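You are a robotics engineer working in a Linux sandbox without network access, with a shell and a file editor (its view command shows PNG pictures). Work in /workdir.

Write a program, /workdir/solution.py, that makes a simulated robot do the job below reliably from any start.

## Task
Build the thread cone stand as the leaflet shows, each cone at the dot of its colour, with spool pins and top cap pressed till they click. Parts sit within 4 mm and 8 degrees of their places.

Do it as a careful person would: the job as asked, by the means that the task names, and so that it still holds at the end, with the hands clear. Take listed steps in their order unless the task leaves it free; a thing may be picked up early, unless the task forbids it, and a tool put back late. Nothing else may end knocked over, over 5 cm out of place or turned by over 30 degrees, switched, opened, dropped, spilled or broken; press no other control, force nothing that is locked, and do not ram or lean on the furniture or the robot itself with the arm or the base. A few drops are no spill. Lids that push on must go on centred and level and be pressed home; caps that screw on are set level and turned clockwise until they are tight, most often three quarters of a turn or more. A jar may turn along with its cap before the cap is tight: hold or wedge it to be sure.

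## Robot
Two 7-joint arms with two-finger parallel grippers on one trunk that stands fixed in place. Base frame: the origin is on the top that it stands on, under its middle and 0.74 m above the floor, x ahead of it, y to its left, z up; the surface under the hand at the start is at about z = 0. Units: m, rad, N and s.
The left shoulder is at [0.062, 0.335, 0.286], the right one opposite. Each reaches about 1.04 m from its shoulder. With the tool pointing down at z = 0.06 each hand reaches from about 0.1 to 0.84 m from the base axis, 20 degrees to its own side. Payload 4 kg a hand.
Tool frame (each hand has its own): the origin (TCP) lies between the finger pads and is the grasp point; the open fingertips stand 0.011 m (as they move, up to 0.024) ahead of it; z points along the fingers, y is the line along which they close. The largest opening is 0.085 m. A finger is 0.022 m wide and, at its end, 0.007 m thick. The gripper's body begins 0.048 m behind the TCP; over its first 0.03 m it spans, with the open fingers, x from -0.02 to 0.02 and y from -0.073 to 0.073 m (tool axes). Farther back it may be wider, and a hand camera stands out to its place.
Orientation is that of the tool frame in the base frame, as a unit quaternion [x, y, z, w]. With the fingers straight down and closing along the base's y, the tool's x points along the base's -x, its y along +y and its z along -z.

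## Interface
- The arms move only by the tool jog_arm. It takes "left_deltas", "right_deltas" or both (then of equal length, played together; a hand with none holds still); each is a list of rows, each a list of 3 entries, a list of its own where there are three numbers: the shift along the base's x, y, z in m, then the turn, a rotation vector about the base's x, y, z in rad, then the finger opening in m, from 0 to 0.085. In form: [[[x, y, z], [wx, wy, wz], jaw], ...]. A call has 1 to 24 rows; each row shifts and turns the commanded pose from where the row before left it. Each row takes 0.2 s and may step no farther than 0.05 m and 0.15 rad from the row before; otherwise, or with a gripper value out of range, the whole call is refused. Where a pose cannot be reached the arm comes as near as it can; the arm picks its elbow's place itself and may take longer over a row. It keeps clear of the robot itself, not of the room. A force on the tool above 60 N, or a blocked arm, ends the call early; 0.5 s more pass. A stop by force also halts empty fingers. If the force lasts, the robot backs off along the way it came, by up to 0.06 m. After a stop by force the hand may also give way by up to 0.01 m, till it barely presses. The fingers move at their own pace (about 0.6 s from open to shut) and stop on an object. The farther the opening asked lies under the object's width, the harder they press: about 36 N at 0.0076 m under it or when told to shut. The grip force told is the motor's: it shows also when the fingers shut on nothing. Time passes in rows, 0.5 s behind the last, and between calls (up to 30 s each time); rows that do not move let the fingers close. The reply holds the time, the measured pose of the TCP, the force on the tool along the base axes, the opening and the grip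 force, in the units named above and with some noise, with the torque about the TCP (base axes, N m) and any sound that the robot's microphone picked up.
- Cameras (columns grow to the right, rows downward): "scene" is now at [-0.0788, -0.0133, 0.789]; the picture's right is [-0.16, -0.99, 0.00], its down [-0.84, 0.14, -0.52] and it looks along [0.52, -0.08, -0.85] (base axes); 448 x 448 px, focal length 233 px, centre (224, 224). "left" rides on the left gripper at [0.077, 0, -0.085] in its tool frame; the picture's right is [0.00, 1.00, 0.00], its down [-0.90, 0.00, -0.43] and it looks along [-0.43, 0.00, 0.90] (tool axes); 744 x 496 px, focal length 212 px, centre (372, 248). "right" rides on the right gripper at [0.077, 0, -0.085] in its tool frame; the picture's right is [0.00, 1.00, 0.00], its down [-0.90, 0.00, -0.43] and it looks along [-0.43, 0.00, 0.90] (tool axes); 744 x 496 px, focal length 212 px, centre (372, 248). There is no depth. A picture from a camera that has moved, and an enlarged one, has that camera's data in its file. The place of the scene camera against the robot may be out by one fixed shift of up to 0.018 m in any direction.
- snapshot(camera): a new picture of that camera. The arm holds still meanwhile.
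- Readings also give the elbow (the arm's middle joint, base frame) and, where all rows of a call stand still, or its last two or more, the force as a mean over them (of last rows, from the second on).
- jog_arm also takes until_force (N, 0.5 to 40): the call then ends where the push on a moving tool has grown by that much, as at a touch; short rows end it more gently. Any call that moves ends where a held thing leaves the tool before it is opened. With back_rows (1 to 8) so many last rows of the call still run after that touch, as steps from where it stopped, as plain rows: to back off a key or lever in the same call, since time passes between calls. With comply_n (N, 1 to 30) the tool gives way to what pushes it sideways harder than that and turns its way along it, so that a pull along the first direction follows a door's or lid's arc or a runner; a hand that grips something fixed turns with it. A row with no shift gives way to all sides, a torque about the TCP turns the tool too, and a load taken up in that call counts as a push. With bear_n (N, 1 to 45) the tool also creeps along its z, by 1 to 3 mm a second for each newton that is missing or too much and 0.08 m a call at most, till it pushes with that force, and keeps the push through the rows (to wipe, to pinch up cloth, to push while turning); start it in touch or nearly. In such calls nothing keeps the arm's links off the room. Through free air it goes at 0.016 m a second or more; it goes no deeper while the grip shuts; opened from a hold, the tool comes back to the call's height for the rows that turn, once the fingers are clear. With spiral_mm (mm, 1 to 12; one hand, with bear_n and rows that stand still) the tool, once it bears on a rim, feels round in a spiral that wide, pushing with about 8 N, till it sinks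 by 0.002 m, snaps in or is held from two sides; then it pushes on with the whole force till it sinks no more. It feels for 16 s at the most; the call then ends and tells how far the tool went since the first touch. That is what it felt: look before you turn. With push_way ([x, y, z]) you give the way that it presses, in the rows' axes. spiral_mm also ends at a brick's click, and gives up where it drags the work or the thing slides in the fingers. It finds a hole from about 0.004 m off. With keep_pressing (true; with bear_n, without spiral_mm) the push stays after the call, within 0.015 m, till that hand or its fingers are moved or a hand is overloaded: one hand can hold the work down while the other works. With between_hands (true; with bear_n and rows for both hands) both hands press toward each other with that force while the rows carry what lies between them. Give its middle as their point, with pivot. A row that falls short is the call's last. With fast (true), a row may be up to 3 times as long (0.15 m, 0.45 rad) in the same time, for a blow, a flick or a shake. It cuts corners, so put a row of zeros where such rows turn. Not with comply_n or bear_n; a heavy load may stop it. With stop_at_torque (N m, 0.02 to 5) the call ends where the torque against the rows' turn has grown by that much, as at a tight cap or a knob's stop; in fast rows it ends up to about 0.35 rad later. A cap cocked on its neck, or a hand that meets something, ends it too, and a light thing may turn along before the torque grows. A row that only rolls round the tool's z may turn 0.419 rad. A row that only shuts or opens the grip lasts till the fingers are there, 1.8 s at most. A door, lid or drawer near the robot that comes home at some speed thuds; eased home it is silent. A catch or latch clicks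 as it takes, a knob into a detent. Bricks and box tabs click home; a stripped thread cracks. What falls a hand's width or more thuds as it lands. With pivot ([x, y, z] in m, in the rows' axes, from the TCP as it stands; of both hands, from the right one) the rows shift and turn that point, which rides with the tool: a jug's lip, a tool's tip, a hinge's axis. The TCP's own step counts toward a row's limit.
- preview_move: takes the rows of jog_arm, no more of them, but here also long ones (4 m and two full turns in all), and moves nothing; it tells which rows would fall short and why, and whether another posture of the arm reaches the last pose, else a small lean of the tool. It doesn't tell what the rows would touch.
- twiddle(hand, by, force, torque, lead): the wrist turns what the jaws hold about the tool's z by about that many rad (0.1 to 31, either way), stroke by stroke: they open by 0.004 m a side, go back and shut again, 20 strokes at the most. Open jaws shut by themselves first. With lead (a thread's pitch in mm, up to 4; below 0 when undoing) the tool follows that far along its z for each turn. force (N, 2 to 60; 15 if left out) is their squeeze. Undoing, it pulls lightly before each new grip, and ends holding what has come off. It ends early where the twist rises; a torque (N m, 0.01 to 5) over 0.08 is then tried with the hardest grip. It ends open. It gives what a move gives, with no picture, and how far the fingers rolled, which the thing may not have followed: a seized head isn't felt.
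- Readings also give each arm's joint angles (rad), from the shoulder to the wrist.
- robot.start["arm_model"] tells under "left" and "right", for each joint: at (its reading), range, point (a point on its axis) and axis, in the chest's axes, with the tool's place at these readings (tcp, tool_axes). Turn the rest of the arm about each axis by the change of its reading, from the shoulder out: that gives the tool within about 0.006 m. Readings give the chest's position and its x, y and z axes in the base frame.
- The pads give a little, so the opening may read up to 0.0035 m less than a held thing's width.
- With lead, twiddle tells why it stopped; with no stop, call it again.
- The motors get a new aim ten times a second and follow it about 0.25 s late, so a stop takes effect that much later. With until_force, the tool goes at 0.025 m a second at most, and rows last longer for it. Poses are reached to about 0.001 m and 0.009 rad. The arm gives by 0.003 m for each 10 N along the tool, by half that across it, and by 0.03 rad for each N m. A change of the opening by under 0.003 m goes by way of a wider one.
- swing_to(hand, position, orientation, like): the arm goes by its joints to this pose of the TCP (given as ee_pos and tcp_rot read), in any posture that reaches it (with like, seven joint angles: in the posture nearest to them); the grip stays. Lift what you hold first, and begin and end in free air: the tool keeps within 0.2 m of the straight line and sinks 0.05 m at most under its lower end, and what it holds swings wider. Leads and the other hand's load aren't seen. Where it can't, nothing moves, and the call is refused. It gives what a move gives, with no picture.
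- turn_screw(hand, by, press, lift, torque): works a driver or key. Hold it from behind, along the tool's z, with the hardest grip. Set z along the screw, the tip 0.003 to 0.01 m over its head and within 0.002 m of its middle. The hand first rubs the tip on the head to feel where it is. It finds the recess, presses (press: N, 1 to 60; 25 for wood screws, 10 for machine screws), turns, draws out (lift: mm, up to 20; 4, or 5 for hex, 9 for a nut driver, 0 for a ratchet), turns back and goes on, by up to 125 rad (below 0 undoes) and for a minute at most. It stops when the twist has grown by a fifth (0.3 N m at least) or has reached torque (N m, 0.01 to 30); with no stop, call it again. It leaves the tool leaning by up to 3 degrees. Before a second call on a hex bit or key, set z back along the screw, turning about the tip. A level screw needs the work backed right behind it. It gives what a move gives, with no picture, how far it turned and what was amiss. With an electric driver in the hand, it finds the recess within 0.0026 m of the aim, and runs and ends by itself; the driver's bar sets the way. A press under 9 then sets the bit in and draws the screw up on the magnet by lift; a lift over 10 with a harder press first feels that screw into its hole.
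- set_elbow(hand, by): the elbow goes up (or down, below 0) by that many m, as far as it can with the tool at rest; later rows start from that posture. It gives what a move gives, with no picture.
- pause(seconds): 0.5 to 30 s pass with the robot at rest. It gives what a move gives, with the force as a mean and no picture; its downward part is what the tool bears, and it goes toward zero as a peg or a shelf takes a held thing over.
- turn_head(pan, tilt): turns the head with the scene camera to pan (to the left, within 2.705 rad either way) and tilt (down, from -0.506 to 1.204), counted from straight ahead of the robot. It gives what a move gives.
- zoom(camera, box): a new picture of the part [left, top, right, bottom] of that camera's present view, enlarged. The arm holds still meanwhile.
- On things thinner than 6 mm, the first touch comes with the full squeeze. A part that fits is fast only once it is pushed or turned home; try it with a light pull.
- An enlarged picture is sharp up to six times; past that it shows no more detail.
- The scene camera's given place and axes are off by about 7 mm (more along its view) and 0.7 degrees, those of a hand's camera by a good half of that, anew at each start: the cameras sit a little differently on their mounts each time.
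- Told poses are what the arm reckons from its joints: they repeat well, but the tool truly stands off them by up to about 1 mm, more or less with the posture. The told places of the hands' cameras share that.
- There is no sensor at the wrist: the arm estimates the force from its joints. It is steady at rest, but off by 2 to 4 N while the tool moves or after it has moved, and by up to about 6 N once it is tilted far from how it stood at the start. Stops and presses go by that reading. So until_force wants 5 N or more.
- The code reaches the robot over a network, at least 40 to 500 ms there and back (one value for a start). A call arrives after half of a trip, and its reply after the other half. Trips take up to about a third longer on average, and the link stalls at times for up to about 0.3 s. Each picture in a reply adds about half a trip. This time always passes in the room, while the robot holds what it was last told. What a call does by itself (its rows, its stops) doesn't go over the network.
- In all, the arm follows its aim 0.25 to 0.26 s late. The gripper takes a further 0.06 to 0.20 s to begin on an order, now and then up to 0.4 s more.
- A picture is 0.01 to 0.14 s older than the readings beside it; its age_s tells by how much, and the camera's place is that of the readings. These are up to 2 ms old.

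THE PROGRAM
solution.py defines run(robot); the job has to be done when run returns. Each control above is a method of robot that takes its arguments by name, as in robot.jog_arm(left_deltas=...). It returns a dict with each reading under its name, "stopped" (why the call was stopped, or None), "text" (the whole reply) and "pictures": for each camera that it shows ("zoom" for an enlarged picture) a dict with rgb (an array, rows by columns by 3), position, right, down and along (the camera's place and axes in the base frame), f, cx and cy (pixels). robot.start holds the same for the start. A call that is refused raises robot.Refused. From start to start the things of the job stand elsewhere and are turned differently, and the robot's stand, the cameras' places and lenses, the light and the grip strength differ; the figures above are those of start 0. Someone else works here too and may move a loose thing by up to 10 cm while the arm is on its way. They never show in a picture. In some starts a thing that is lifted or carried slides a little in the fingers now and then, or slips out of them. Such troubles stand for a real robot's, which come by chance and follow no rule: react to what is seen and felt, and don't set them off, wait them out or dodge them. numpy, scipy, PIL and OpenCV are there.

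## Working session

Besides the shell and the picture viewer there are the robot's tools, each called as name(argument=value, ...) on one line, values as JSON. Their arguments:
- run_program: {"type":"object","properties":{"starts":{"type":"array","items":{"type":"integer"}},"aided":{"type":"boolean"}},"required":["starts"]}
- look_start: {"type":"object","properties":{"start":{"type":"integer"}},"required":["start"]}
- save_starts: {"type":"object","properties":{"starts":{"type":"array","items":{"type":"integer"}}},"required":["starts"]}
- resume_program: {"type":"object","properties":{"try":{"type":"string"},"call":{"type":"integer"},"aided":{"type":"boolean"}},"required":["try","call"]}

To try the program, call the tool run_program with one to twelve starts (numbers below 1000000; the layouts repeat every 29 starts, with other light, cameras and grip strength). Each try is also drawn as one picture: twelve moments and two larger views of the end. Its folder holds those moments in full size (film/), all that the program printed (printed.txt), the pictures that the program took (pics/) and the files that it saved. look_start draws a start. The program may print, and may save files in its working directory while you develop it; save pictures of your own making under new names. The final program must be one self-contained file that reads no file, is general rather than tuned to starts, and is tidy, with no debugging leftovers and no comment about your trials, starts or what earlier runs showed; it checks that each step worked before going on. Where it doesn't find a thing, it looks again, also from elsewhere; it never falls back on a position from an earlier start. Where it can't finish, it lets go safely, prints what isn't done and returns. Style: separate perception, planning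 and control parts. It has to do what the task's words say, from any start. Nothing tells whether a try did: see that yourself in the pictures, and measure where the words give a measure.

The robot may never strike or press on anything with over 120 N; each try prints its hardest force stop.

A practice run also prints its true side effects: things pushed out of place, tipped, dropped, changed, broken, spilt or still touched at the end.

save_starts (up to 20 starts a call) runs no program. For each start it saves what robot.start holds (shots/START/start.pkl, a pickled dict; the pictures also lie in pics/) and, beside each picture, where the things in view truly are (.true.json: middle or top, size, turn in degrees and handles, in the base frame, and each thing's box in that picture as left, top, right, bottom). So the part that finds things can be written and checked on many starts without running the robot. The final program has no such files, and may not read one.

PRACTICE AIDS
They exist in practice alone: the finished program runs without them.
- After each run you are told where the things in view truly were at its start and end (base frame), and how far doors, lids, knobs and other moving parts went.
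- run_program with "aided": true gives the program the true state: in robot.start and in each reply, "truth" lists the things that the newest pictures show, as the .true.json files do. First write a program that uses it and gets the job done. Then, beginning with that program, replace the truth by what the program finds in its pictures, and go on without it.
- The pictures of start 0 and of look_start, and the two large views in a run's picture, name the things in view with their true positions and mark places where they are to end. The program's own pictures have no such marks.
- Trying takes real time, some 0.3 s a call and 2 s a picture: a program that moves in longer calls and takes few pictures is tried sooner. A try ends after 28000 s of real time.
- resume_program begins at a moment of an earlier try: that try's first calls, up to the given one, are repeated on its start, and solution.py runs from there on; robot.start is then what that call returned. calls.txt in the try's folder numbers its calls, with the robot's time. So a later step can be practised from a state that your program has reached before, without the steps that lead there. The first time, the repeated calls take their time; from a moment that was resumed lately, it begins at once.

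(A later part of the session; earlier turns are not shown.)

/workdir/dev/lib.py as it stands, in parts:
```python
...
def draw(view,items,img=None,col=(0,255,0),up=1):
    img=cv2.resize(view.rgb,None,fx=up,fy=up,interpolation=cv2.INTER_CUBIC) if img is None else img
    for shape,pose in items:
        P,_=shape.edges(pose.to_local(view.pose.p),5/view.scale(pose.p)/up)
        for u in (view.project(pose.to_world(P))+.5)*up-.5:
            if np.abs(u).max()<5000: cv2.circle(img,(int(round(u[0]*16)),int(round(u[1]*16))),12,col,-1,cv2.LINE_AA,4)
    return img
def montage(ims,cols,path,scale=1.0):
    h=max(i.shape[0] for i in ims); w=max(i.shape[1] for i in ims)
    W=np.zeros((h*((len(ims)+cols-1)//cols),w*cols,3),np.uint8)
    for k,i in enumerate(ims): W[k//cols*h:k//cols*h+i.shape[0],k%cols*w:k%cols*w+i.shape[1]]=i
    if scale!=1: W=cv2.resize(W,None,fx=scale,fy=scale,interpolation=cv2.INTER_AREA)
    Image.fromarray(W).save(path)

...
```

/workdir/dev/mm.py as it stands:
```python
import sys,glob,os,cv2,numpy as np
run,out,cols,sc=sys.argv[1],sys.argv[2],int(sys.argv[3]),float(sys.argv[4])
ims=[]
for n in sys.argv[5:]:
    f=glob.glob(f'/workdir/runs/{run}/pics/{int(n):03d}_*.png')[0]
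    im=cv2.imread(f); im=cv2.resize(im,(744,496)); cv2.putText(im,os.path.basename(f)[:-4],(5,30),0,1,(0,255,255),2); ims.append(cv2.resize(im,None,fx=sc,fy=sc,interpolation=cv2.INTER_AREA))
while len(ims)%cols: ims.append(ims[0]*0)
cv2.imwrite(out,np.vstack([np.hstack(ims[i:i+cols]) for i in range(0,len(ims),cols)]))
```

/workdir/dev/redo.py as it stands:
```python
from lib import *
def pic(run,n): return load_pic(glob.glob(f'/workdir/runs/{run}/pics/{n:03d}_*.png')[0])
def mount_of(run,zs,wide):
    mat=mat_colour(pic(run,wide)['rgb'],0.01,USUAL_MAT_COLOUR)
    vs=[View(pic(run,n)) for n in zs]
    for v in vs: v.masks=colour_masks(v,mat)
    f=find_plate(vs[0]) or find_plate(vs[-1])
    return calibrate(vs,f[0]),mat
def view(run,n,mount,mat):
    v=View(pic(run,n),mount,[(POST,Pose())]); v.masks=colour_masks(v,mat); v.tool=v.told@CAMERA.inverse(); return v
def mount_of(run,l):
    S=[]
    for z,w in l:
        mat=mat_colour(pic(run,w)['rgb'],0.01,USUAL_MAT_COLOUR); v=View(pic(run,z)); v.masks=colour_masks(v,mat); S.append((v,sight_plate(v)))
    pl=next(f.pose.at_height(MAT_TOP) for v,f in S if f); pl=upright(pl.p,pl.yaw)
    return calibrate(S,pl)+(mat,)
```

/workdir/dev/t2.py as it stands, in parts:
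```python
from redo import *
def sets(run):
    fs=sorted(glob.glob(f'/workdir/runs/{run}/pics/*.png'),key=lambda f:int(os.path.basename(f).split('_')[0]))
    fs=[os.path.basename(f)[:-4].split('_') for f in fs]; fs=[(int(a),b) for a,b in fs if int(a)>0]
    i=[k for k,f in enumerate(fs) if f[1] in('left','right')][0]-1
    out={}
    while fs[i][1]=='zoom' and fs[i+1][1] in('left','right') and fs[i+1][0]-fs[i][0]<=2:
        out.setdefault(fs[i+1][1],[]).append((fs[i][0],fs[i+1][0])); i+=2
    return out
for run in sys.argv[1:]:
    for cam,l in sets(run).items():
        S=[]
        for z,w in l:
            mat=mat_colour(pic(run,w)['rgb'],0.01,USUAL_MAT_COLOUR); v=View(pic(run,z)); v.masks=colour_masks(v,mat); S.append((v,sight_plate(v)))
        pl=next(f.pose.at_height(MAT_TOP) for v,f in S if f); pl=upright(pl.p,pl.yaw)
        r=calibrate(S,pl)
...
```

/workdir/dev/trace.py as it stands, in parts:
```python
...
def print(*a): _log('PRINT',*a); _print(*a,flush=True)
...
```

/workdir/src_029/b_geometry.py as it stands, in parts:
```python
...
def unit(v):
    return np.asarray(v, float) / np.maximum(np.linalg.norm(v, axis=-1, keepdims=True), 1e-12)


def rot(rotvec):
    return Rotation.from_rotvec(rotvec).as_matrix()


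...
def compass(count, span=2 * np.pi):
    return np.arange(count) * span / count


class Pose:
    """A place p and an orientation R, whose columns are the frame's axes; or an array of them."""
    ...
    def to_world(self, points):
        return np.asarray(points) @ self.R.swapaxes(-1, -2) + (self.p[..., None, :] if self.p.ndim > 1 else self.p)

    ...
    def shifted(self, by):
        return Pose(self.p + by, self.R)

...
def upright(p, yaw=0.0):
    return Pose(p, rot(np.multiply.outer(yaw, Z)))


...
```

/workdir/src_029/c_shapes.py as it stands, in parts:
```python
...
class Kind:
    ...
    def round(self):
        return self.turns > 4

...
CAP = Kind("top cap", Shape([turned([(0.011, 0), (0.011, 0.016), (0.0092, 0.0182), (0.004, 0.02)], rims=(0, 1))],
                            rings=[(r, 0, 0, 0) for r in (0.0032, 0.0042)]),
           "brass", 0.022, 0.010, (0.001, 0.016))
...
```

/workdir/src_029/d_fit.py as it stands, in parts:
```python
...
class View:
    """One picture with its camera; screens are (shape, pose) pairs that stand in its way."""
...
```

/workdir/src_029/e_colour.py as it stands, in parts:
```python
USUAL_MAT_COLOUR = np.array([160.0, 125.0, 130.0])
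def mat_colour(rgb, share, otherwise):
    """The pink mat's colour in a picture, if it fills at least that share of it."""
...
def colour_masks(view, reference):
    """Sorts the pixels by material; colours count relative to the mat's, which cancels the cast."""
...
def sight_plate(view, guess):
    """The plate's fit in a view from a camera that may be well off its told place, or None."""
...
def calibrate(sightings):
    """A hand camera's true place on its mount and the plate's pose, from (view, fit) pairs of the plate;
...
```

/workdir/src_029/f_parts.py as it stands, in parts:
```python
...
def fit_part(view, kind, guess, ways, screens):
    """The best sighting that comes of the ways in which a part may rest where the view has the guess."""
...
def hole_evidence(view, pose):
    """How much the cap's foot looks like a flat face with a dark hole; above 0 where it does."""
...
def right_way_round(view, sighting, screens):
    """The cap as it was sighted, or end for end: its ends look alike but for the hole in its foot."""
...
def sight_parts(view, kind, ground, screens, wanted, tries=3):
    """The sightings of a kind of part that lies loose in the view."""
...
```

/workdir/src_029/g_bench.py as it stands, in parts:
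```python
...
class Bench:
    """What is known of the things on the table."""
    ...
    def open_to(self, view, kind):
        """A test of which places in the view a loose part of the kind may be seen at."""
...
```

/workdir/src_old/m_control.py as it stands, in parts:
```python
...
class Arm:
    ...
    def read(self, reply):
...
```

run_program(starts=[300,303,306,309,312,315,317,321,324,327])

```text
start 300: the program ran to its end; ended at 772 s after 469 calls; force stops 0; side effects: none; picture: runs/029_start300/film.png
truly, at the start (base frame, m): cone holder middle [0.318, 0.331, 0.021], turned -171.0 degrees; yellow thread cone middle [0.471, -0.234, 0.062], turned -123.0 degrees; cone holder middle [0.177, 0.01, 0.023], turned -44.0 degrees; red thread cone middle [0.368, -0.316, 0.062], turned -55.0 degrees; cone holder middle [0.255, -0.425, 0.017], turned 139.0 degrees; green thread cone middle [0.342, 0.25, 0.062], turned -82.0 degrees; cone holder middle [0.257, -0.226, 0.023], turned -151.0 degrees; blue thread cone middle [0.453, 0.212, 0.062], turned 14.0 degrees; lower mast middle [0.451, 0.005, 0.059], turned -90.0 degrees; mast joiner middle [0.397, 0.397, 0.024], turned -117.0 degrees; upper mast middle [0.451, -0.045, 0.058], turned -90.0 degrees; thread guide bar middle [0.183, -0.234, 0.011], turned -88.0 degrees; spool pin middle [0.451, 0.105, 0.051], turned -90.0 degrees; spool pin middle [0.451, 0.055, 0.051], turned -90.0 degrees; spool pin middle [0.451, -0.095, 0.051], turned -90.0 degrees; spool pin middle [0.451, -0.145, 0.051], turned -90.0 degrees
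truly, at the end (base frame, m): yellow thread cone middle [0.333, 0.099, 0.08], turned -78.0 degrees; red thread cone middle [0.332, 0.027, 0.08], turned 3.0 degrees; green thread cone middle [0.332, -0.067, 0.08], turned -112.0 degrees; blue thread cone middle [0.332, -0.139, 0.08], turned -76.0 degrees; thread guide bar middle [0.331, -0.02, 0.223], turned -90.0 degrees; top cap middle [0.331, -0.02, 0.238], turned 149.0 degrees
Trouble: the blue cone slipped out of the fingers.
The stand is built.

start 303: the program ran to its end; ended at 1009 s after 556 calls; force stops 0; side effects: none; picture: runs/029_start303/film.png
truly, at the start (base frame, m): cone holder middle [0.317, 0.296, 0.023], turned -103.0 degrees; yellow thread cone middle [0.479, -0.167, 0.062], turned 52.0 degrees; cone holder middle [0.48, 0.436, 0.02], turned 136.0 degrees; red thread cone middle [0.351, -0.334, 0.025], turned 151.0 degrees; cone holder middle [0.346, -0.168, 0.023], turned -76.0 degrees; green thread cone middle [0.399, 0.359, 0.062], turned -163.0 degrees; cone holder middle [0.147, -0.145, 0.02], turned 62.0 degrees; blue thread cone middle [0.479, 0.262, 0.062], turned -60.0 degrees; lower mast middle [0.451, 0.105, 0.059], turned -90.0 degrees; mast joiner middle [0.207, 0.344, 0.03], turned -87.0 degrees; upper mast middle [0.451, 0.055, 0.058], turned -90.0 degrees; thread guide bar middle [0.214, 0.114, 0.011], turned -109.0 degrees; spool pin middle [0.451, 0.205, 0.051], turned -90.0 degrees; spool pin middle [0.451, 0.155, 0.051], turned -90.0 degrees; spool pin middle [0.451, 0.005, 0.051], turned -90.0 degrees; spool pin middle [0.451, -0.045, 0.051], turned -90.0 degrees
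truly, at the end (base frame, m): yellow thread cone middle [0.332, 0.197, 0.08], turned -8.0 degrees; red thread cone middle [0.332, 0.127, 0.08], turned 126.0 degrees; green thread cone middle [0.332, 0.032, 0.08], turned 137.0 degrees; blue thread cone middle [0.332, -0.039, 0.08], turned -104.0 degrees; lower mast middle [0.331, 0.08, 0.077], turned 180.0 degrees; mast joiner middle [0.331, 0.08, 0.131], turned -90.0 degrees; upper mast middle [0.331, 0.08, 0.184], turned -90.0 degrees; thread guide bar middle [0.331, 0.08, 0.223], turned -90.0 degrees; top cap middle [0.331, 0.08, 0.238], turned 100.0 degrees
Trouble: the cone holder slipped out of the fingers.
Trouble: the red cone slipped out of the fingers.
Trouble: the mast joiner slipped out of the fingers.
The stand is built.

start 306: the program ran to its end; ended at 727 s after 433 calls; force stops 0; side effects: none; picture: runs/029_start306/film.png
truly, at the start (base frame, m): cone holder middle [0.545, -0.141, 0.023], turned -70.0 degrees; yellow thread cone middle [0.751, 0.129, 0.062], turned 18.0 degrees; cone holder middle [0.317, 0.019, 0.023], turned 150.0 degrees; red thread cone middle [0.886, 0.006, 0.062], turned -150.0 degrees; cone holder middle [0.665, -0.118, 0.023], turned 121.0 degrees; green thread cone middle [0.174, 0.11, 0.056], turned -144.0 degrees; cone holder middle [0.786, 0.028, 0.023], turned -138.0 degrees; blue thread cone middle [0.338, 0.136, 0.062], turned 53.0 degrees; lower mast middle [0.545, 0.101, 0.059], turned 0.0 degrees; mast joiner middle [0.696, 0.054, 0.03], turned -129.0 degrees; upper mast middle [0.595, 0.101, 0.058], turned 0.0 degrees; thread guide bar middle [0.43, -0.278, 0.005], turned 16.0 degrees; spool pin middle [0.445, 0.101,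 0.051], turned 0.0 degrees; spool pin middle [0.495, 0.101, 0.051], turned 0.0 degrees; spool pin middle [0.645, 0.101, 0.051], turned 0.0 degrees; spool pin middle [0.695, 0.101, 0.051], turned 0.0 degrees
truly, at the end (base frame, m): cone holder middle [0.523, -0.019, 0.041], turned -70.0 degrees; yellow thread cone middle [0.451, -0.018, 0.08], turned 79.0 degrees; cone holder middle [0.452, -0.018, 0.041], turned 119.0 degrees; red thread cone middle [0.522, -0.019, 0.08], turned -15.0 degrees; cone holder middle [0.619, -0.019, 0.041], turned 90.0 degrees; green thread cone middle [0.619, -0.018, 0.08], turned 156.0 degrees; cone holder middle [0.688, -0.019, 0.041], turned -168.0 degrees; blue thread cone middle [0.689, -0.018, 0.08], turned -22.0 degrees; lower mast middle [0.57, -0.019, 0.077], turned 0.0 degrees; mast joiner middle [0.57, -0.019, 0.131], turned -90.0 degrees; upper mast middle [0.57, -0.019, 0.184], turned -90.0 degrees; thread guide bar middle [0.57, -0.018, 0.223], turned 0.0 degrees; spool pin middle [0.452, -0.019, 0.049], turned -30.0 degrees; spool pin middle [0.522, -0.019, 0.049], turned -30.0 degrees; spool pin middle [0.619, -0.019, 0.049], turned 0.0 degrees; spool pin middle [0.688, -0.019, 0.049], turned -1.0 degrees
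The stand is built.

start 309: the program ran to its end; ended at 732 s after 461 calls; force stops 0; side effects: none; picture: runs/029_start309/film.png
truly, at the start (base frame, m): cone holder middle [0.26, 0.101, 0.017], turned 176.0 degrees; yellow thread cone middle [0.866, 0.189, 0.062], turned -121.0 degrees; cone holder middle [0.594, -0.059, 0.023], turned 14.0 degrees; red thread cone middle [0.948, 0.031, 0.062], turned -77.0 degrees; cone holder middle [0.581, 0.213, 0.023], turned -51.0 degrees; green thread cone middle [0.339, 0.087, 0.062], turned -72.0 degrees; cone holder middle [0.69, -0.207, 0.017], turned -78.0 degrees; blue thread cone middle [0.436, 0.13, 0.062], turned 7.0 degrees; lower mast middle [0.595, 0.151, 0.059], turned 0.0 degrees; mast joiner middle [0.576, -0.195, 0.024], turned -102.0 degrees; upper mast middle [0.645, 0.151, 0.058], turned 0.0 degrees; thread guide bar middle [0.366, -0.116, 0.011], turned 157.0 degrees; spool pin middle [0.495, 0.151, 0.051], turned 0.0 degrees; spool pin middle [0.545, 0.151, 0.051], turned 0.0 degrees; spool pin middle [0.695, 0.151, 0.051], turned 0.0 degrees; spool pin middle [0.745, 0.151, 0.051], turned 0.0 degrees
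truly, at the end (base frame, m): cone holder middle [0.737, 0.031, 0.041], turned 159.0 degrees; yellow thread cone middle [0.504, 0.031, 0.08], turned 179.0 degrees; red thread cone middle [0.573, 0.03, 0.08], turned 12.0 degrees; cone holder middle [0.572, 0.031, 0.041], turned -66.0 degrees; green thread cone middle [0.668, 0.031, 0.08], turned -147.0 degrees; cone holder middle [0.668, 0.031, 0.041], turned -18.0 degrees; blue thread cone middle [0.737, 0.032, 0.08], turned -53.0 degrees; lower mast middle [0.62, 0.031, 0.077], turned 1.0 degrees; upper mast middle [0.62, 0.031, 0.184], turned 1.0 degrees; thread guide bar middle [0.62, 0.031, 0.223], turned 1.0 degrees; spool pin middle [0.668, 0.031, 0.049], turned 1.0 degrees; spool pin middle [0.738, 0.031, 0.049], turned 15.0 degrees; top cap middle [0.62, 0.031, 0.238], turned -103.0 degrees
Trouble: the mast joiner slipped out of the fingers.
The stand is built.

start 312: the program ran to its end; ended at 998 s after 502 calls; force stops 0; side effects: none; picture: runs/029_start312/film.png
truly, at the start (base frame, m): cone holder middle [0.235, 0.272, 0.023], turned -81.0 degrees; yellow thread cone middle [0.441, -0.348, 0.062], turned -103.0 degrees; cone holder middle [0.3, 0.333, 0.021], turned 132.0 degrees; red thread cone middle [0.305, -0.427, 0.056], turned -141.0 degrees; cone holder middle [0.179, -0.326, 0.023], turned 85.0 degrees; green thread cone middle [0.411, 0.275, 0.062], turned -90.0 degrees; cone holder middle [0.16, -0.136, 0.022], turned 165.0 degrees; blue thread cone middle [0.439, 0.174, 0.062], turned 2.0 degrees; lower mast middle [0.451, 0.005, 0.059], turned -90.0 degrees; mast joiner middle [0.507, 0.24, 0.03], turned -163.0 degrees; upper mast middle [0.451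, -0.045, 0.058], turned -90.0 degrees; thread guide bar middle [0.149, 0.091, 0.009], turned -104.0 degrees; spool pin middle [0.451, 0.105, 0.051], turned -90.0 degrees; spool pin middle [0.451, 0.055, 0.051], turned -90.0 degrees; spool pin middle [0.451, -0.095, 0.051], turned -90.0 degrees; spool pin middle [0.451, -0.145, 0.051], turned -90.0 degrees
truly, at the end (base frame, m): yellow thread cone middle [0.331, 0.099, 0.08], turned -28.0 degrees; red thread cone middle [0.331, 0.028, 0.08], turned -51.0 degrees; green thread cone middle [0.332, -0.068, 0.08], turned -150.0 degrees; blue thread cone middle [0.332, -0.139, 0.08], turned -43.0 degrees; lower mast middle [0.331, -0.02, 0.077], turned -91.0 degrees; mast joiner middle [0.332, -0.02, 0.131], turned 179.0 degrees; upper mast middle [0.331, -0.02, 0.184], turned -91.0 degrees; thread guide bar middle [0.331, -0.02, 0.223], turned -91.0 degrees; top cap middle [0.331, -0.02, 0.238], turned -154.0 degrees
The stand is built.

start 315: the program ran to its end; ended at 917 s after 542 calls; force stops 0; side effects: none; picture: runs/029_start315/film.png
truly, at the start (base frame, m): cone holder middle [0.175, 0.241, 0.023], turned -78.0 degrees; yellow thread cone middle [0.498, -0.196, 0.062], turned -21.0 degrees; cone holder middle [0.491, 0.366, 0.023], turned -134.0 degrees; red thread cone middle [0.388, -0.353, 0.056], turned 135.0 degrees; cone holder middle [0.259, -0.296, 0.017], turned -115.0 degrees; green thread cone middle [0.326, 0.4, 0.062], turned -37.0 degrees; cone holder middle [0.264, -0.156, 0.023], turned -154.0 degrees; blue thread cone middle [0.466, 0.285, 0.062], turned -90.0 degrees; lower mast middle [0.451, 0.105, 0.059], turned -90.0 degrees; mast joiner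 middle [0.413, 0.215, 0.03], turned 106.0 degrees; upper mast middle [0.451, 0.055, 0.058], turned -90.0 degrees; thread guide bar middle [0.179, 0.065, 0.011], turned 69.0 degrees; spool pin middle [0.451, 0.205, 0.051], turned -90.0 degrees; spool pin middle [0.451, 0.155, 0.051], turned -90.0 degrees; spool pin middle [0.451, 0.005, 0.051], turned -90.0 degrees; spool pin middle [0.451, -0.045, 0.051], turned -90.0 degrees
truly, at the end (base frame, m): yellow thread cone middle [0.333, 0.198, 0.08], turned 39.0 degrees; red thread cone middle [0.331, 0.129, 0.08], turned -150.0 degrees; cone holder middle [0.331, -0.039, 0.041], turned -101.0 degrees; green thread cone middle [0.331, 0.03, 0.08], turned -111.0 degrees; cone holder middle [0.331, 0.031, 0.041], turned -124.0 degrees; blue thread cone middle [0.332, -0.039, 0.08], turned -150.0 degrees; lower mast middle [0.331, 0.08, 0.077], turned -90.0 degrees; mast joiner middle [0.331, 0.08, 0.131], turned 90.0 degrees; upper mast middle [0.331, 0.079, 0.184], turned -90.0 degrees; thread guide bar middle [0.331, 0.079, 0.223], turned 90.0 degrees; spool pin middle [0.331, 0.032, 0.049], turned -90.0 degrees; spool pin middle [0.331, -0.038, 0.049], turned -135.0 degrees; top cap middle [0.331, 0.079, 0.238], turned -120.0 degrees
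Trouble: the spool pin did not go in.
The stand is built.

start 317: the program ran to its end; ended at 769 s after 474 calls; force stops 0; side effects: none; picture: runs/029_start317/film.png
truly, at the start (base frame, m): cone holder middle [0.179, 0.38, 0.017], turned -11.0 degrees; yellow thread cone middle [0.443, -0.209, 0.062], turned -143.0 degrees; cone holder middle [0.09, 0.116, 0.017], turned -151.0 degrees; red thread cone middle [0.412, -0.312, 0.062], turned -161.0 degrees; cone holder middle [0.166, -0.364, 0.021], turned 80.0 degrees; green thread cone middle [0.399, 0.4, 0.056], turned -122.0 degrees; cone holder middle [0.195, -0.264, 0.023], turned 135.0 degrees; blue thread cone middle [0.471, 0.169, 0.062], turned -176.0 degrees; lower mast middle [0.451, 0.005, 0.059], turned -90.0 degrees; mast joiner middle [0.224, 0.298, 0.03], turned -65.0 degrees; upper mast middle [0.451, -0.045, 0.058], turned -90.0 degrees; thread guide bar middle [0.241, -0.027, 0.011], turned -89.0 degrees; spool pin middle [0.451, 0.105, 0.051], turned -90.0 degrees; spool pin middle [0.451, 0.055, 0.051], turned -90.0 degrees; spool pin middle [0.451, -0.095, 0.051], turned -90.0 degrees; spool pin middle [0.451, -0.145, 0.051], turned -90.0 degrees
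truly, at the end (base frame, m): yellow thread cone middle [0.331, 0.099, 0.08], turned -83.0 degrees; red thread cone middle [0.332, 0.029, 0.08], turned -101.0 degrees; green thread cone middle [0.331, -0.066, 0.08], turned 178.0 degrees; blue thread cone middle [0.331, -0.138, 0.08], turned -172.0 degrees; lower mast middle [0.331, -0.02, 0.077], turned -89.0 degrees; mast joiner middle [0.331, -0.02, 0.131], turned -179.0 degrees; upper mast middle [0.331, -0.02, 0.184], turned -88.0 degrees; thread guide bar middle [0.331, -0.02, 0.223], turned -88.0 degrees; top cap middle [0.331, -0.02, 0.238], turned 10.0 degrees
Trouble: the blue cone slipped out of the fingers.
The stand is built.

start 321: the program ran to its end; ended at 742 s after 463 calls; force stops 0; side effects: none; picture: runs/029_start321/film.png
truly, at the start (base frame, m): cone holder middle [0.342, 0.202, 0.023], turned 145.0 degrees; yellow thread cone middle [0.498, -0.293, 0.062], turned -91.0 degrees; cone holder middle [0.41, 0.09, 0.023], turned -3.0 degrees; red thread cone middle [0.4, -0.426, 0.056], turned 29.0 degrees; cone holder middle [0.083, -0.22, 0.017], turned -134.0 degrees; green thread cone middle [0.398, 0.293, 0.062], turned 31.0 degrees; cone holder middle [0.237, -0.393, 0.017], turned -70.0 degrees; blue thread cone middle [0.431, 0.177, 0.062], turned -76.0 degrees; lower mast middle [0.451, 0.005, 0.059], turned -90.0 degrees; mast joiner middle [0.168, -0.087, 0.03], turned 79.0 degrees; upper mast middle [0.451, -0.045, 0.058], turned -90.0 degrees; thread guide bar middle [0.185, 0.082, 0.011], turned -56.0 degrees; spool pin middle [0.451, 0.105, 0.051], turned -90.0 degrees; spool pin middle [0.451, 0.055, 0.051], turned -90.0 degrees; spool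 pin middle [0.451, -0.095, 0.051], turned -90.0 degrees; spool pin middle [0.451, -0.145, 0.051], turned -90.0 degrees
truly, at the end (base frame, m): yellow thread cone middle [0.332, 0.098, 0.08], turned -31.0 degrees; red thread cone middle [0.332, 0.029, 0.08], turned 104.0 degrees; green thread cone middle [0.333, -0.068, 0.08], turned -14.0 degrees; blue thread cone middle [0.333, -0.139, 0.08], turned -136.0 degrees; lower mast middle [0.331, -0.02, 0.077], turned 180.0 degrees; mast joiner middle [0.331, -0.02, 0.131], turned 90.0 degrees; upper mast middle [0.331, -0.02, 0.184], turned -90.0 degrees; thread guide bar middle [0.331, -0.019, 0.223], turned -90.0 degrees; top cap middle [0.331, -0.02, 0.238], turned -114.0 degrees
The stand is built.

start 324: the program ran to its end; ended at 867 s after 467 calls; force stops 0; side effects: none; picture: runs/029_start324/film.png
truly, at the start (base frame, m): cone holder middle [0.282, 0.243, 0.023], turned 171.0 degrees; yellow thread cone middle [0.473, -0.221, 0.062], turned -63.0 degrees; cone holder middle [0.186, 0.257, 0.023], turned -69.0 degrees; red thread cone middle [0.344, -0.379, 0.059], turned -81.0 degrees; cone holder middle [0.498, -0.308, 0.023], turned 8.0 degrees; green thread cone middle [0.383, 0.312, 0.062], turned -84.0 degrees; cone holder middle [0.223, -0.288, 0.023], turned 2.0 degrees; blue thread cone middle [0.466, 0.185, 0.062], turned -90.0 degrees; lower mast middle [0.451, 0.005, 0.059], turned -90.0 degrees; mast joiner middle [0.204, 0.082, 0.03], turned 142.0 degrees; upper mast middle [0.451, -0.045, 0.058], turned -90.0 degrees; thread guide bar middle [0.159, -0.069, 0.011], turned 125.0 degrees; spool pin middle [0.451, 0.105, 0.051], turned -90.0 degrees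; spool pin middle [0.451, 0.055, 0.051], turned -90.0 degrees; spool pin middle [0.451, -0.095, 0.051], turned -90.0 degrees; spool pin middle [0.451, -0.145, 0.051], turned -90.0 degrees
truly, at the end (base frame, m): yellow thread cone middle [0.332, 0.099, 0.08], turned -3.0 degrees; cone holder middle [0.331, 0.027, 0.041], turned -98.0 degrees; red thread cone middle [0.332, 0.027, 0.08], turned 69.0 degrees; green thread cone middle [0.331, -0.068, 0.08], turned -144.0 degrees; cone holder middle [0.332, -0.068, 0.041], turned 32.0 degrees; blue thread cone middle [0.332, -0.138, 0.08], turned -135.0 degrees; lower mast middle [0.331, -0.02, 0.077], turned -90.0 degrees; mast joiner middle [0.331, -0.019, 0.131], turned -180.0 degrees; upper mast middle [0.331, -0.019, 0.184], turned -90.0 degrees; thread guide bar middle [0.331, -0.02, 0.223], turned 90.0 degrees; top cap middle [0.331, -0.019, 0.238], turned -173.0 degrees
The stand is built.

start 327: the program ran to its end; ended at 2923 s after 1810 calls; force stops 0; side effects: none; picture: runs/029_start327/film.png
truly, at the start (base frame, m): cone holder middle [0.244, 0.164, 0.023], turned 30.0 degrees; yellow thread cone middle [0.463, -0.309, 0.062], turned -117.0 degrees; cone holder middle [0.318, 0.251, 0.017], turned -85.0 degrees; red thread cone middle [0.358, -0.566, 0.056], turned 27.0 degrees; green thread cone middle [0.412, 0.191, 0.062], turned 22.0 degrees; cone holder middle [0.111, -0.169, 0.017], turned -26.0 degrees; blue thread cone middle [0.466, 0.085, 0.062], turned -90.0 degrees; lower mast middle [0.451, -0.095, 0.059], turned -90.0 degrees; mast joiner middle [0.206, 0.1, 0.03], turned -148.0 degrees; upper mast middle [0.451, -0.145, 0.058], turned -90.0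 degrees; thread guide bar middle [0.216, -0.12, 0.011], turned -88.0 degrees; spool pin middle [0.451, 0.005, 0.051], turned -90.0 degrees; spool pin middle [0.451, -0.045, 0.051], turned -90.0 degrees; spool pin middle [0.451, -0.195, 0.051], turned -90.0 degrees; spool pin middle [0.451, -0.245, 0.051], turned -90.0 degrees; top cap middle [0.13, -0.335, 0.01], turned 177.0 degrees
truly, at the end (base frame, m): yellow thread cone middle [0.332, -0.001, 0.08], turned -75.0 degrees; red thread cone middle [0.331, -0.072, 0.08], turned 91.0 degrees; green thread cone middle [0.33, -0.168, 0.08], turned -90.0 degrees; blue thread cone middle [0.331, -0.236, 0.08], turned -15.0 degrees; lower mast middle [0.331, -0.12, 0.077], turned -90.0 degrees; mast joiner middle [0.331, -0.12, 0.131], turned -180.0 degrees; upper mast middle [0.331, -0.121, 0.184], turned -90.0 degrees; thread guide bar middle [0.331, -0.122, 0.223], turned -90.0 degrees; top cap middle [0.338, -0.134, 0.238], turned -29.0 degrees
Trouble: the seat of the green cone was not made out.
Trouble: the top cap is not on its seat.
Trouble: the top cap was not picked up.
Trouble: the top cap was not picked up.
Trouble: the top cap was not picked up.
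Trouble: the top cap cannot be taken where it is.
solution.py:1204: RuntimeWarning: divide by zero encountered in scalar divide
  elif new.rating + 0.1 * np.log(new.scale / old.scale) > old.rating or new.rating > 0.7:
Trouble: the top cap was not picked up.
Stopped: no top cap is to be found.
Not in place: top cap.
```

```bash
cd /workdir; ls runs/029_start306/film; for s in 300 303 306 309 312 315 317 321 324; do ls runs/029_start$s/pics | grep png | sed 's/.png//' | sort -n | tail -2 | tr '\n' ' '; echo; done; python3 - <<'E'
import glob,os,cv2,numpy as np
ims=[]
for s in (300,303,306,309,312,315,317,321,324):
    f=sorted(glob.glob(f'runs/029_start{s}/pics/*.png'),key=lambda f:int(os.path.basename(f).split('_')[0]))[-1]
    im=cv2.imread(f); cv2.putText(im,str(s),(5,30),0,1,(0,255,255),2); ims.append(cv2.resize(im,None,fx=.62,fy=.62,interpolation=cv2.INTER_AREA))
cv2.imwrite('m1.png',np.vstack([np.hstack(ims[i:i+3]) for i in (0,3,6)]))
E
ls runs/029_start327/pics | grep png | sed 's/.png//' | sort -n | awk -F_ '$1>440 && $1<700' | tr '\n' ' ' | sed 's/_zoom/z/g;s/_left/L/g;s/_right/R/g;s/_scene/S/g'
```

```text
00_0s.png
01_20s.png
02_60s.png
03_102s.png
04_131s.png
05_167s.png
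06_238s.png
07_301s.png
08_373s.png
09_466s.png
10_644s.png
11_727s.png
510_zoom 513_zoom 
601_zoom 604_zoom 
473_zoom 476_zoom 
500_zoom 503_zoom 
550_zoom 553_zoom 
586_zoom 589_zoom 
516_zoom 520_zoom 
503_zoom 506_zoom 
511_zoom 514_zoom 
446z 453z 461L 462z 465L 466z 474z 480z 489R 490z 493R 494z 502z 510R 511z 515R 516z 523z 526z 529z 538z 541z 544z 547z 550R 553R 556R 559R 562R 565R 568R 569z 572R 573z 577R 578z 586R 587z 591R 595R 600R 603R 606R 607z 613R 614z 619R 622R 630L 638R 639z 642R 645R 646z 654L 655z 658L 659z 665L 674R 682L 683z 688L 689z 692L 693z 
```

View /workdir/m1.png

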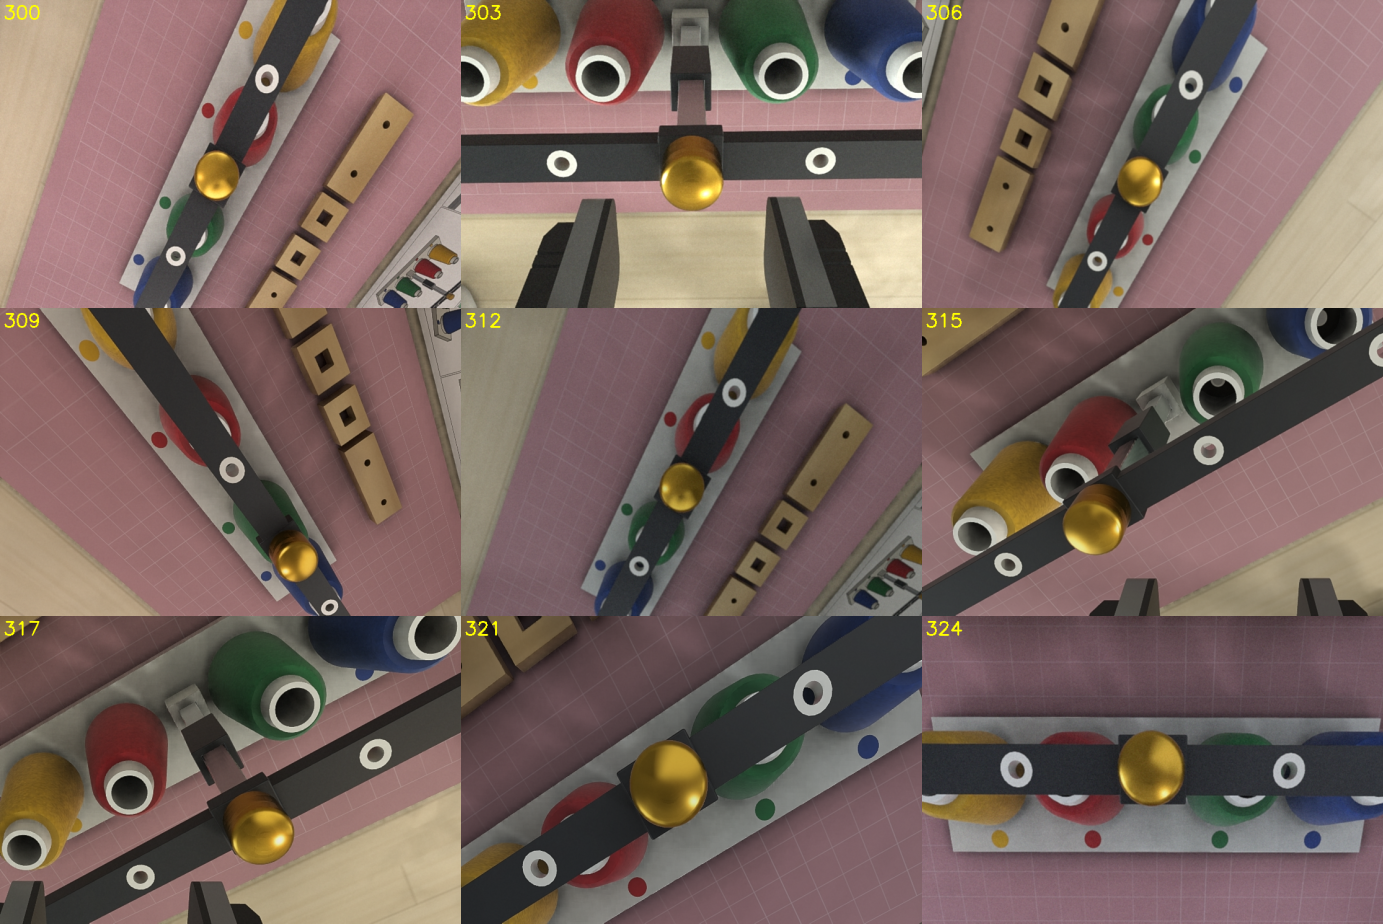

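```bash
cd /workdir; python3 dev/mm.py 029_start327 m1.png 4 0.45 511 516 523 526 529 538 541 544 547 550 569 573; sed -n '470,500p' runs/029_start327/calls.txt | tr '\n' ';'; grep -c "" runs/029_start327/calls.txt
```

```text
470 755.6 s jog_arm;471 756.9 s jog_arm;472 758.5 s jog_arm;473 758.7 s preview_move;474 762.7 s jog_arm;475 762.8 s zoom;476 765.0 s preview_move;477 767.0 s jog_arm;478 767.0 s zoom;479 769.2 s preview_move;480 771.2 s jog_arm;481 771.2 s zoom;482 772.6 s jog_arm;483 776.5 s jog_arm;484 779.7 s jog_arm;485 782.5 s jog_arm;486 783.2 s jog_arm;487 785.2 s jog_arm;488 786.5 s jog_arm;489 786.6 s zoom;490 787.0 s preview_move;491 790.6 s jog_arm;492 790.6 s zoom;493 791.0 s preview_move;494 794.2 s jog_arm;495 794.2 s zoom;496 794.6 s preview_move;497 797.0 s jog_arm;498 797.0 s zoom;499 797.4 s preview_move;500 798.9 s jog_arm;1810
```

View /workdir/m1.png

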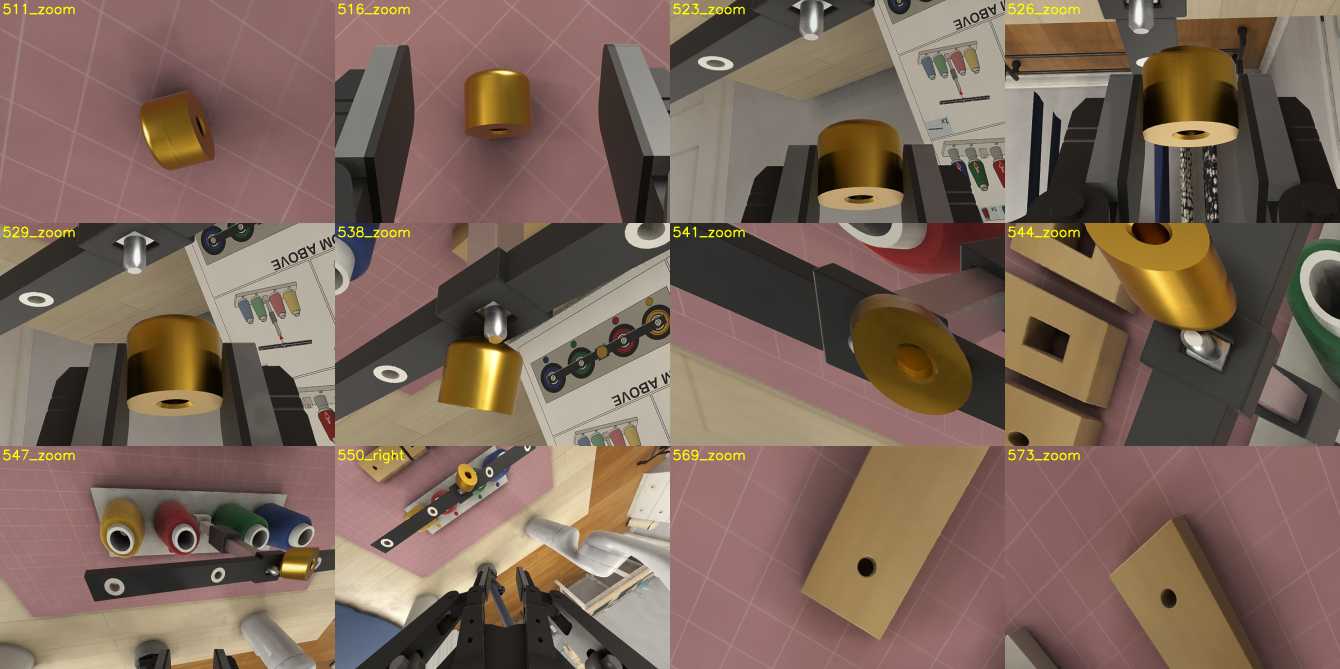

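```bash
cd /workdir/dev; python3 - <<'E'
import re
s=open('redo.py').read()
s=s[:s.rindex('def mount_of')]+'''def sets(run):
    fs=sorted(glob.glob(f'/workdir/runs/{run}/pics/*.png'),key=lambda f:int(os.path.basename(f).split('_')[0]))
    fs=[os.path.basename(f)[:-4].split('_') for f in fs]; fs=[(int(a),b) for a,b in fs if int(a)>0]
    i=[k for k,f in enumerate(fs) if f[1] in('left','right')][0]-1
    out={}
    while fs[i][1]=='zoom' and fs[i+1][1] in('left','right') and fs[i+1][0]-fs[i][0]<=2:
        out.setdefault(fs[i+1][1],[]).append((fs[i][0],fs[i+1][0])); i+=2
    return out
def mount_of(run,cam):
    S=[]
    for z,w in sets(run)[cam][:3]:
        mat=mat_colour(pic(run,w)['rgb'],0.01,USUAL_MAT_COLOUR); v=View(pic(run,z)); v.masks=colour_masks(v,mat); S.append((v,sight_plate(v,None)))
    return calibrate(S)+(mat,)
'''
open('redo.py','w').write(s)
E
cat > t4.py <<'E'
from redo import *
run='029_start327'; m,pl,mat=mount_of(run,'right'); ims=[]
b=Bench(upright([0.356,-0.12,0],-np.pi/2),pl)
for n in (490,494,511,516):
    v=view(run,n,m,mat); wanted,others=b.open_to(v,CAP)
    ss=sight_parts(v,CAP,b.ground,others,wanted,tries=6); s=max(ss,key=lambda s:s.rating)
    ways=[s]
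    for _ in range(3):
        fl=ways[-1].pose@Pose(CAP.shape.height*Z,rot(np.pi*Y)); ways.append(fit_part(v,CAP,fl,[(fl,0.016)],others))
    for w in ways: print(n,w.pose.p,w.pose.axis,round(w.rating,2),'foot',round(unit(w.pose.p-v.pose.p)@w.pose.axis,2),'hole',round(hole_evidence(v,w.pose),2))
    ims.append(draw(v,[(CAP.shape,right_way_round(v,s,others).pose)]))
ims+= [view(run,n,m,mat).rgb for n in (502,480)]
montage(ims,3,'/workdir/m1.png',0.6)
E
timeout 100 python3 t4.py
```

```text
490 [ 0.1264 -0.3354  0.    ] [ 0.0032 -0.003   1.    ] 0.86 foot -0.81 hole -0.2
490 [ 0.1295 -0.3356  0.02  ] [-0.0135  0.0106 -0.9999] 0.77 foot 0.8 hole 0.26
490 [ 0.1263 -0.3353  0.    ] [ 0.0164 -0.0113  0.9998] 0.85 foot -0.82 hole -0.19
490 [ 0.1295 -0.3356  0.02  ] [-0.0168  0.0118 -0.9998] 0.77 foot 0.8 hole 0.26
494 [ 0.1296 -0.3355  0.02  ] [-0.0016  0.0006 -1.    ] 0.74 foot 0.41 hole 0.76
494 [ 0.1286 -0.3353  0.    ] [ 0.0052 -0.0126  0.9999] 0.53 foot -0.5 hole -0.26
494 [ 0.1296 -0.3355  0.02  ] [-0.0052  0.0042 -1.    ] 0.72 foot 0.41 hole 0.76
494 [ 0.1285 -0.3354  0.    ] [ 0.0104 -0.011   0.9999] 0.53 foot -0.51 hole -0.27
511 [0.4147 0.1209 0.017 ] [-0.6916  0.7223 -0.0015] 0.54 foot 0.17 hole -0.26
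511 [0.403  0.1339 0.0171] [ 0.6609 -0.7504 -0.0096] 0.55 foot -0.22 hole -0.46
511 [0.4147 0.1209 0.0173] [-0.6841  0.7285 -0.0341] 0.55 foot 0.19 hole -0.08
511 [0.4033 0.1329 0.0164] [ 0.6842 -0.7266  0.0618] 0.55 foot -0.29 hole -0.42
516 [0.4142 0.1344 0.017 ] [-0.7006 -0.7136  0.    ] 0.53 foot -0.06 hole -0.14
516 [0.3996 0.1202 0.017 ] [ 0.7354  0.6776 -0.0027] 0.5 foot -0.06 hole -0.16
516 [0.4142 0.1344 0.017 ] [-0.7015 -0.7127  0.0021] 0.51 foot -0.06 hole -0.15
516 [0.3996 0.1202 0.0171] [ 0.736   0.677  -0.0052] 0.5 foot -0.05 hole -0.17
```

View /workdir/m1.png

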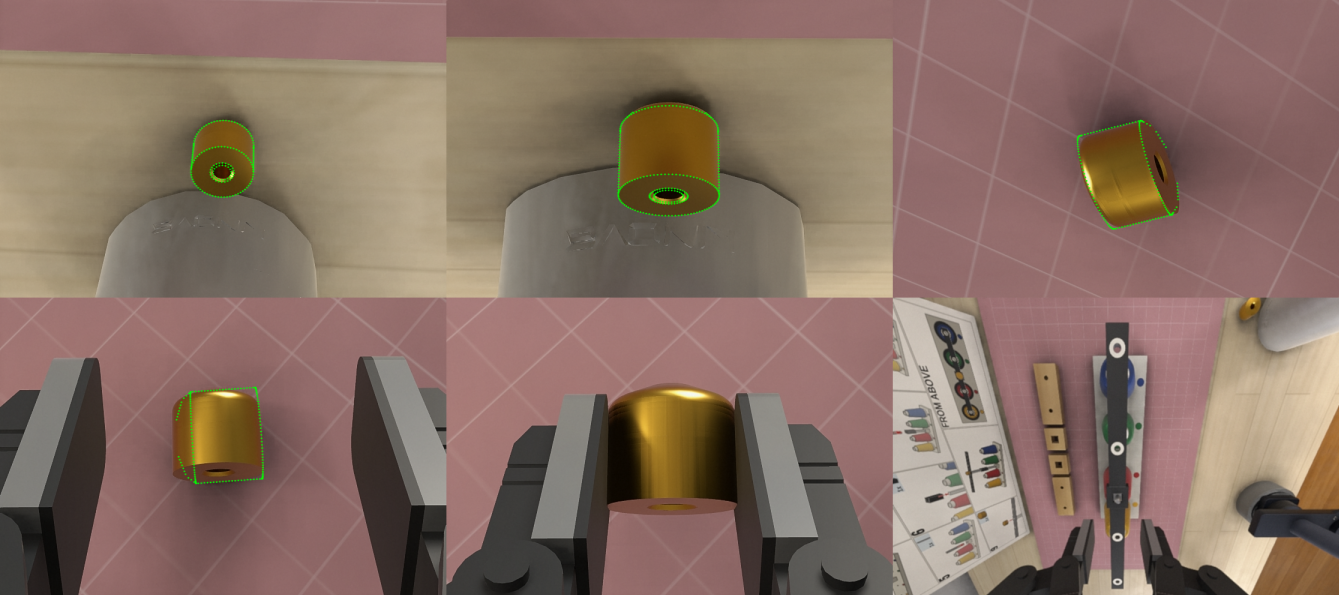

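```bash
cd /workdir/dev; cat > t5.py <<'E'
from redo import *
run='029_start327'; m,pl,mat=mount_of(run,'right'); ims=[]
b=Bench(upright([0.356,-0.12,0],-np.pi/2),pl)
for n in (511,516):
    v=view(run,n,m,mat); wanted,others=b.open_to(v,CAP)
    res=[]
    for yaw in compass(16):
        R=rot(yaw*Z)@rot(Y*np.pi/2); g=Pose(np.array([0.4085,0.1275,0.017])-R@CAP.shape.middle,R)
        for d in (-0.002,0,0.002):
            gg=g.shifted(d*g.axis); res.append(fit_part(v,CAP,gg,[(gg,0.016)],others))
    res.sort(key=lambda s:-s.rating)
    for w in res[:5]: print(n,w.pose.to_world(CAP.shape.middle),w.pose.axis,round(w.rating,2),'foot',round(unit(w.pose.p-v.pose.p)@w.pose.axis,2),'hole',round(hole_evidence(v,w.pose),2))
    r=right_way_round(v,res[0],others); print('  ->',r.pose.axis,r.rating)
    ims.append(draw(v,[(CAP.shape,res[0].pose)]))
montage(ims,2,'/workdir/m1.png',0.8)
E
timeout 100 python3 t5.py; grep -l "right_way_round\|hole_evidence" *.py; grep -h "inspect.*top cap" ../runs/0*/log.txt | cut -c1-170 | awk '!/T0 |T1 |T2 /' | head -30
```

```text
511 [0.4078 0.1281 0.017 ] [-0.6876  0.725  -0.0391] 0.56 foot 0.2 hole -0.07
511 [0.4078 0.1281 0.017 ] [-0.688   0.7246 -0.0391] 0.56 foot 0.2 hole -0.07
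511 [0.4078 0.1282 0.017 ] [-0.6858  0.7266 -0.0427] 0.55 foot 0.2 hole -0.07
511 [0.4096 0.1264 0.017 ] [ 0.6643 -0.7474 -0.0108] 0.55 foot -0.22 hole -0.46
511 [0.4096 0.1264 0.017 ] [ 0.667  -0.745  -0.0128] 0.55 foot -0.22 hole -0.45
  -> [-0.6896  0.719  -0.0871] 0.6109599475553983
516 [0.4066 0.1277 0.017 ] [-0.6866  0.7247 -0.0575] 0.56 foot 0.17 hole -0.11
516 [0.4066 0.1277 0.017 ] [-0.6889  0.7227 -0.0549] 0.56 foot 0.17 hole -0.11
516 [0.4066 0.1277 0.017 ] [-0.7019  0.711  -0.0436] 0.55 foot 0.15 hole -0.15
516 [0.4073 0.1273 0.017 ] [-0.704  -0.7101 -0.0048] 0.52 foot -0.05 hole -0.14
516 [0.4072 0.1273 0.017 ] [-0.7032 -0.711  -0.0006] 0.52 foot -0.06 hole -0.14
  -> [-0.6893  0.7185 -0.0927] 0.6078151016397974
caps2.py
t4.py
t5.py
[519s c365]   inspected v108 top cap(0.147,-0.372,0.010 T95 r0.79) cpu 0.5
[553s c388]   inspected v113 top cap(0.411,0.131,0.016 T90 r0.67) cpu 0.1
[578s c407]   inspected v118 top cap(0.410,0.131,0.016 T90 r0.66) cpu 0.1
[697s c427]   inspected v107 top cap(0.151,-0.371,0.011 T87 r0.76) cpu 0.6
[720s c437]   inspected v111 top cap(0.152,-0.371,0.011 T86 r0.75) cpu 0.5
[743s c447]   inspected v115 top cap(0.151,-0.371,0.011 T89 r0.65) cpu 0.4
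[775s c461]   inspected v119 top cap(0.151,-0.371,0.011 T88 r0.66) cpu 0.4
[808s c474]   inspected v122 top cap(0.459,-0.054,0.037 T90 r0.22) cpu 0.6
[813s c478]   inspected v124 top cap(0.460,-0.054,0.037 T90 r0.26) cpu 0.4
[842s c497]   inspected v127 top cap(0.152,-0.371,0.011 T86 r0.76) cpu 0.5
[876s c511]   inspected v130 top cap(0.460,-0.056,0.037 T90 r0.25) cpu 0.4
[882s c516]   inspected v132 top cap(0.459,-0.057,0.037 T90 r0.29) cpu 0.5
[908s c529]   inspected v135 top cap(0.152,-0.371,0.011 T86 r0.75) cpu 0.5
[933s c544]   inspected v141 top cap(0.459,0.012,0.037 T91 r0.28) cpu 0.1
[939s c548]   inspected v143 top cap(0.460,0.013,0.037 T92 r0.39) cpu 0.1
[952s c558]   inspected v147 top cap(0.152,-0.371,0.011 T88 r0.63) cpu 0.5
[681s c432]   inspected v110 top cap(0.148,-0.371,0.011 T95 r0.72) cpu 0.5
[746s c466]   inspected v115 top cap(0.188,0.014,0.017 T90 r0.66) cpu 0.2
[759s c474]   inspected v119 top cap(0.189,0.011,0.017 T90 r0.61) cpu 0.2
[794s c494]   inspected v124 top cap(0.414,0.130,0.017 T90 r0.58) cpu 0.3
[1079s c587]   inspected v145 top cap(0.129,-0.335,0.010 T179 r0.77) cpu 0.2
[1122s c608]   inspected v150 top cap(0.415,0.132,0.017 T89 r0.59) cpu 0.3
[1388s c757]   inspected v177 top cap(0.290,0.150,0.016 T180 r0.84) cpu 0.3
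[1427s c777]   inspected v182 top cap(0.412,0.131,0.017 T90 r0.66) cpu 0.2
[739s c407]   inspected v108 top cap(0.131,-0.334,0.010 T179 r0.76) cpu 0.3
[779s c429]   inspected v113 top cap(0.409,0.128,0.017 T90 r0.57) cpu 0.2
```

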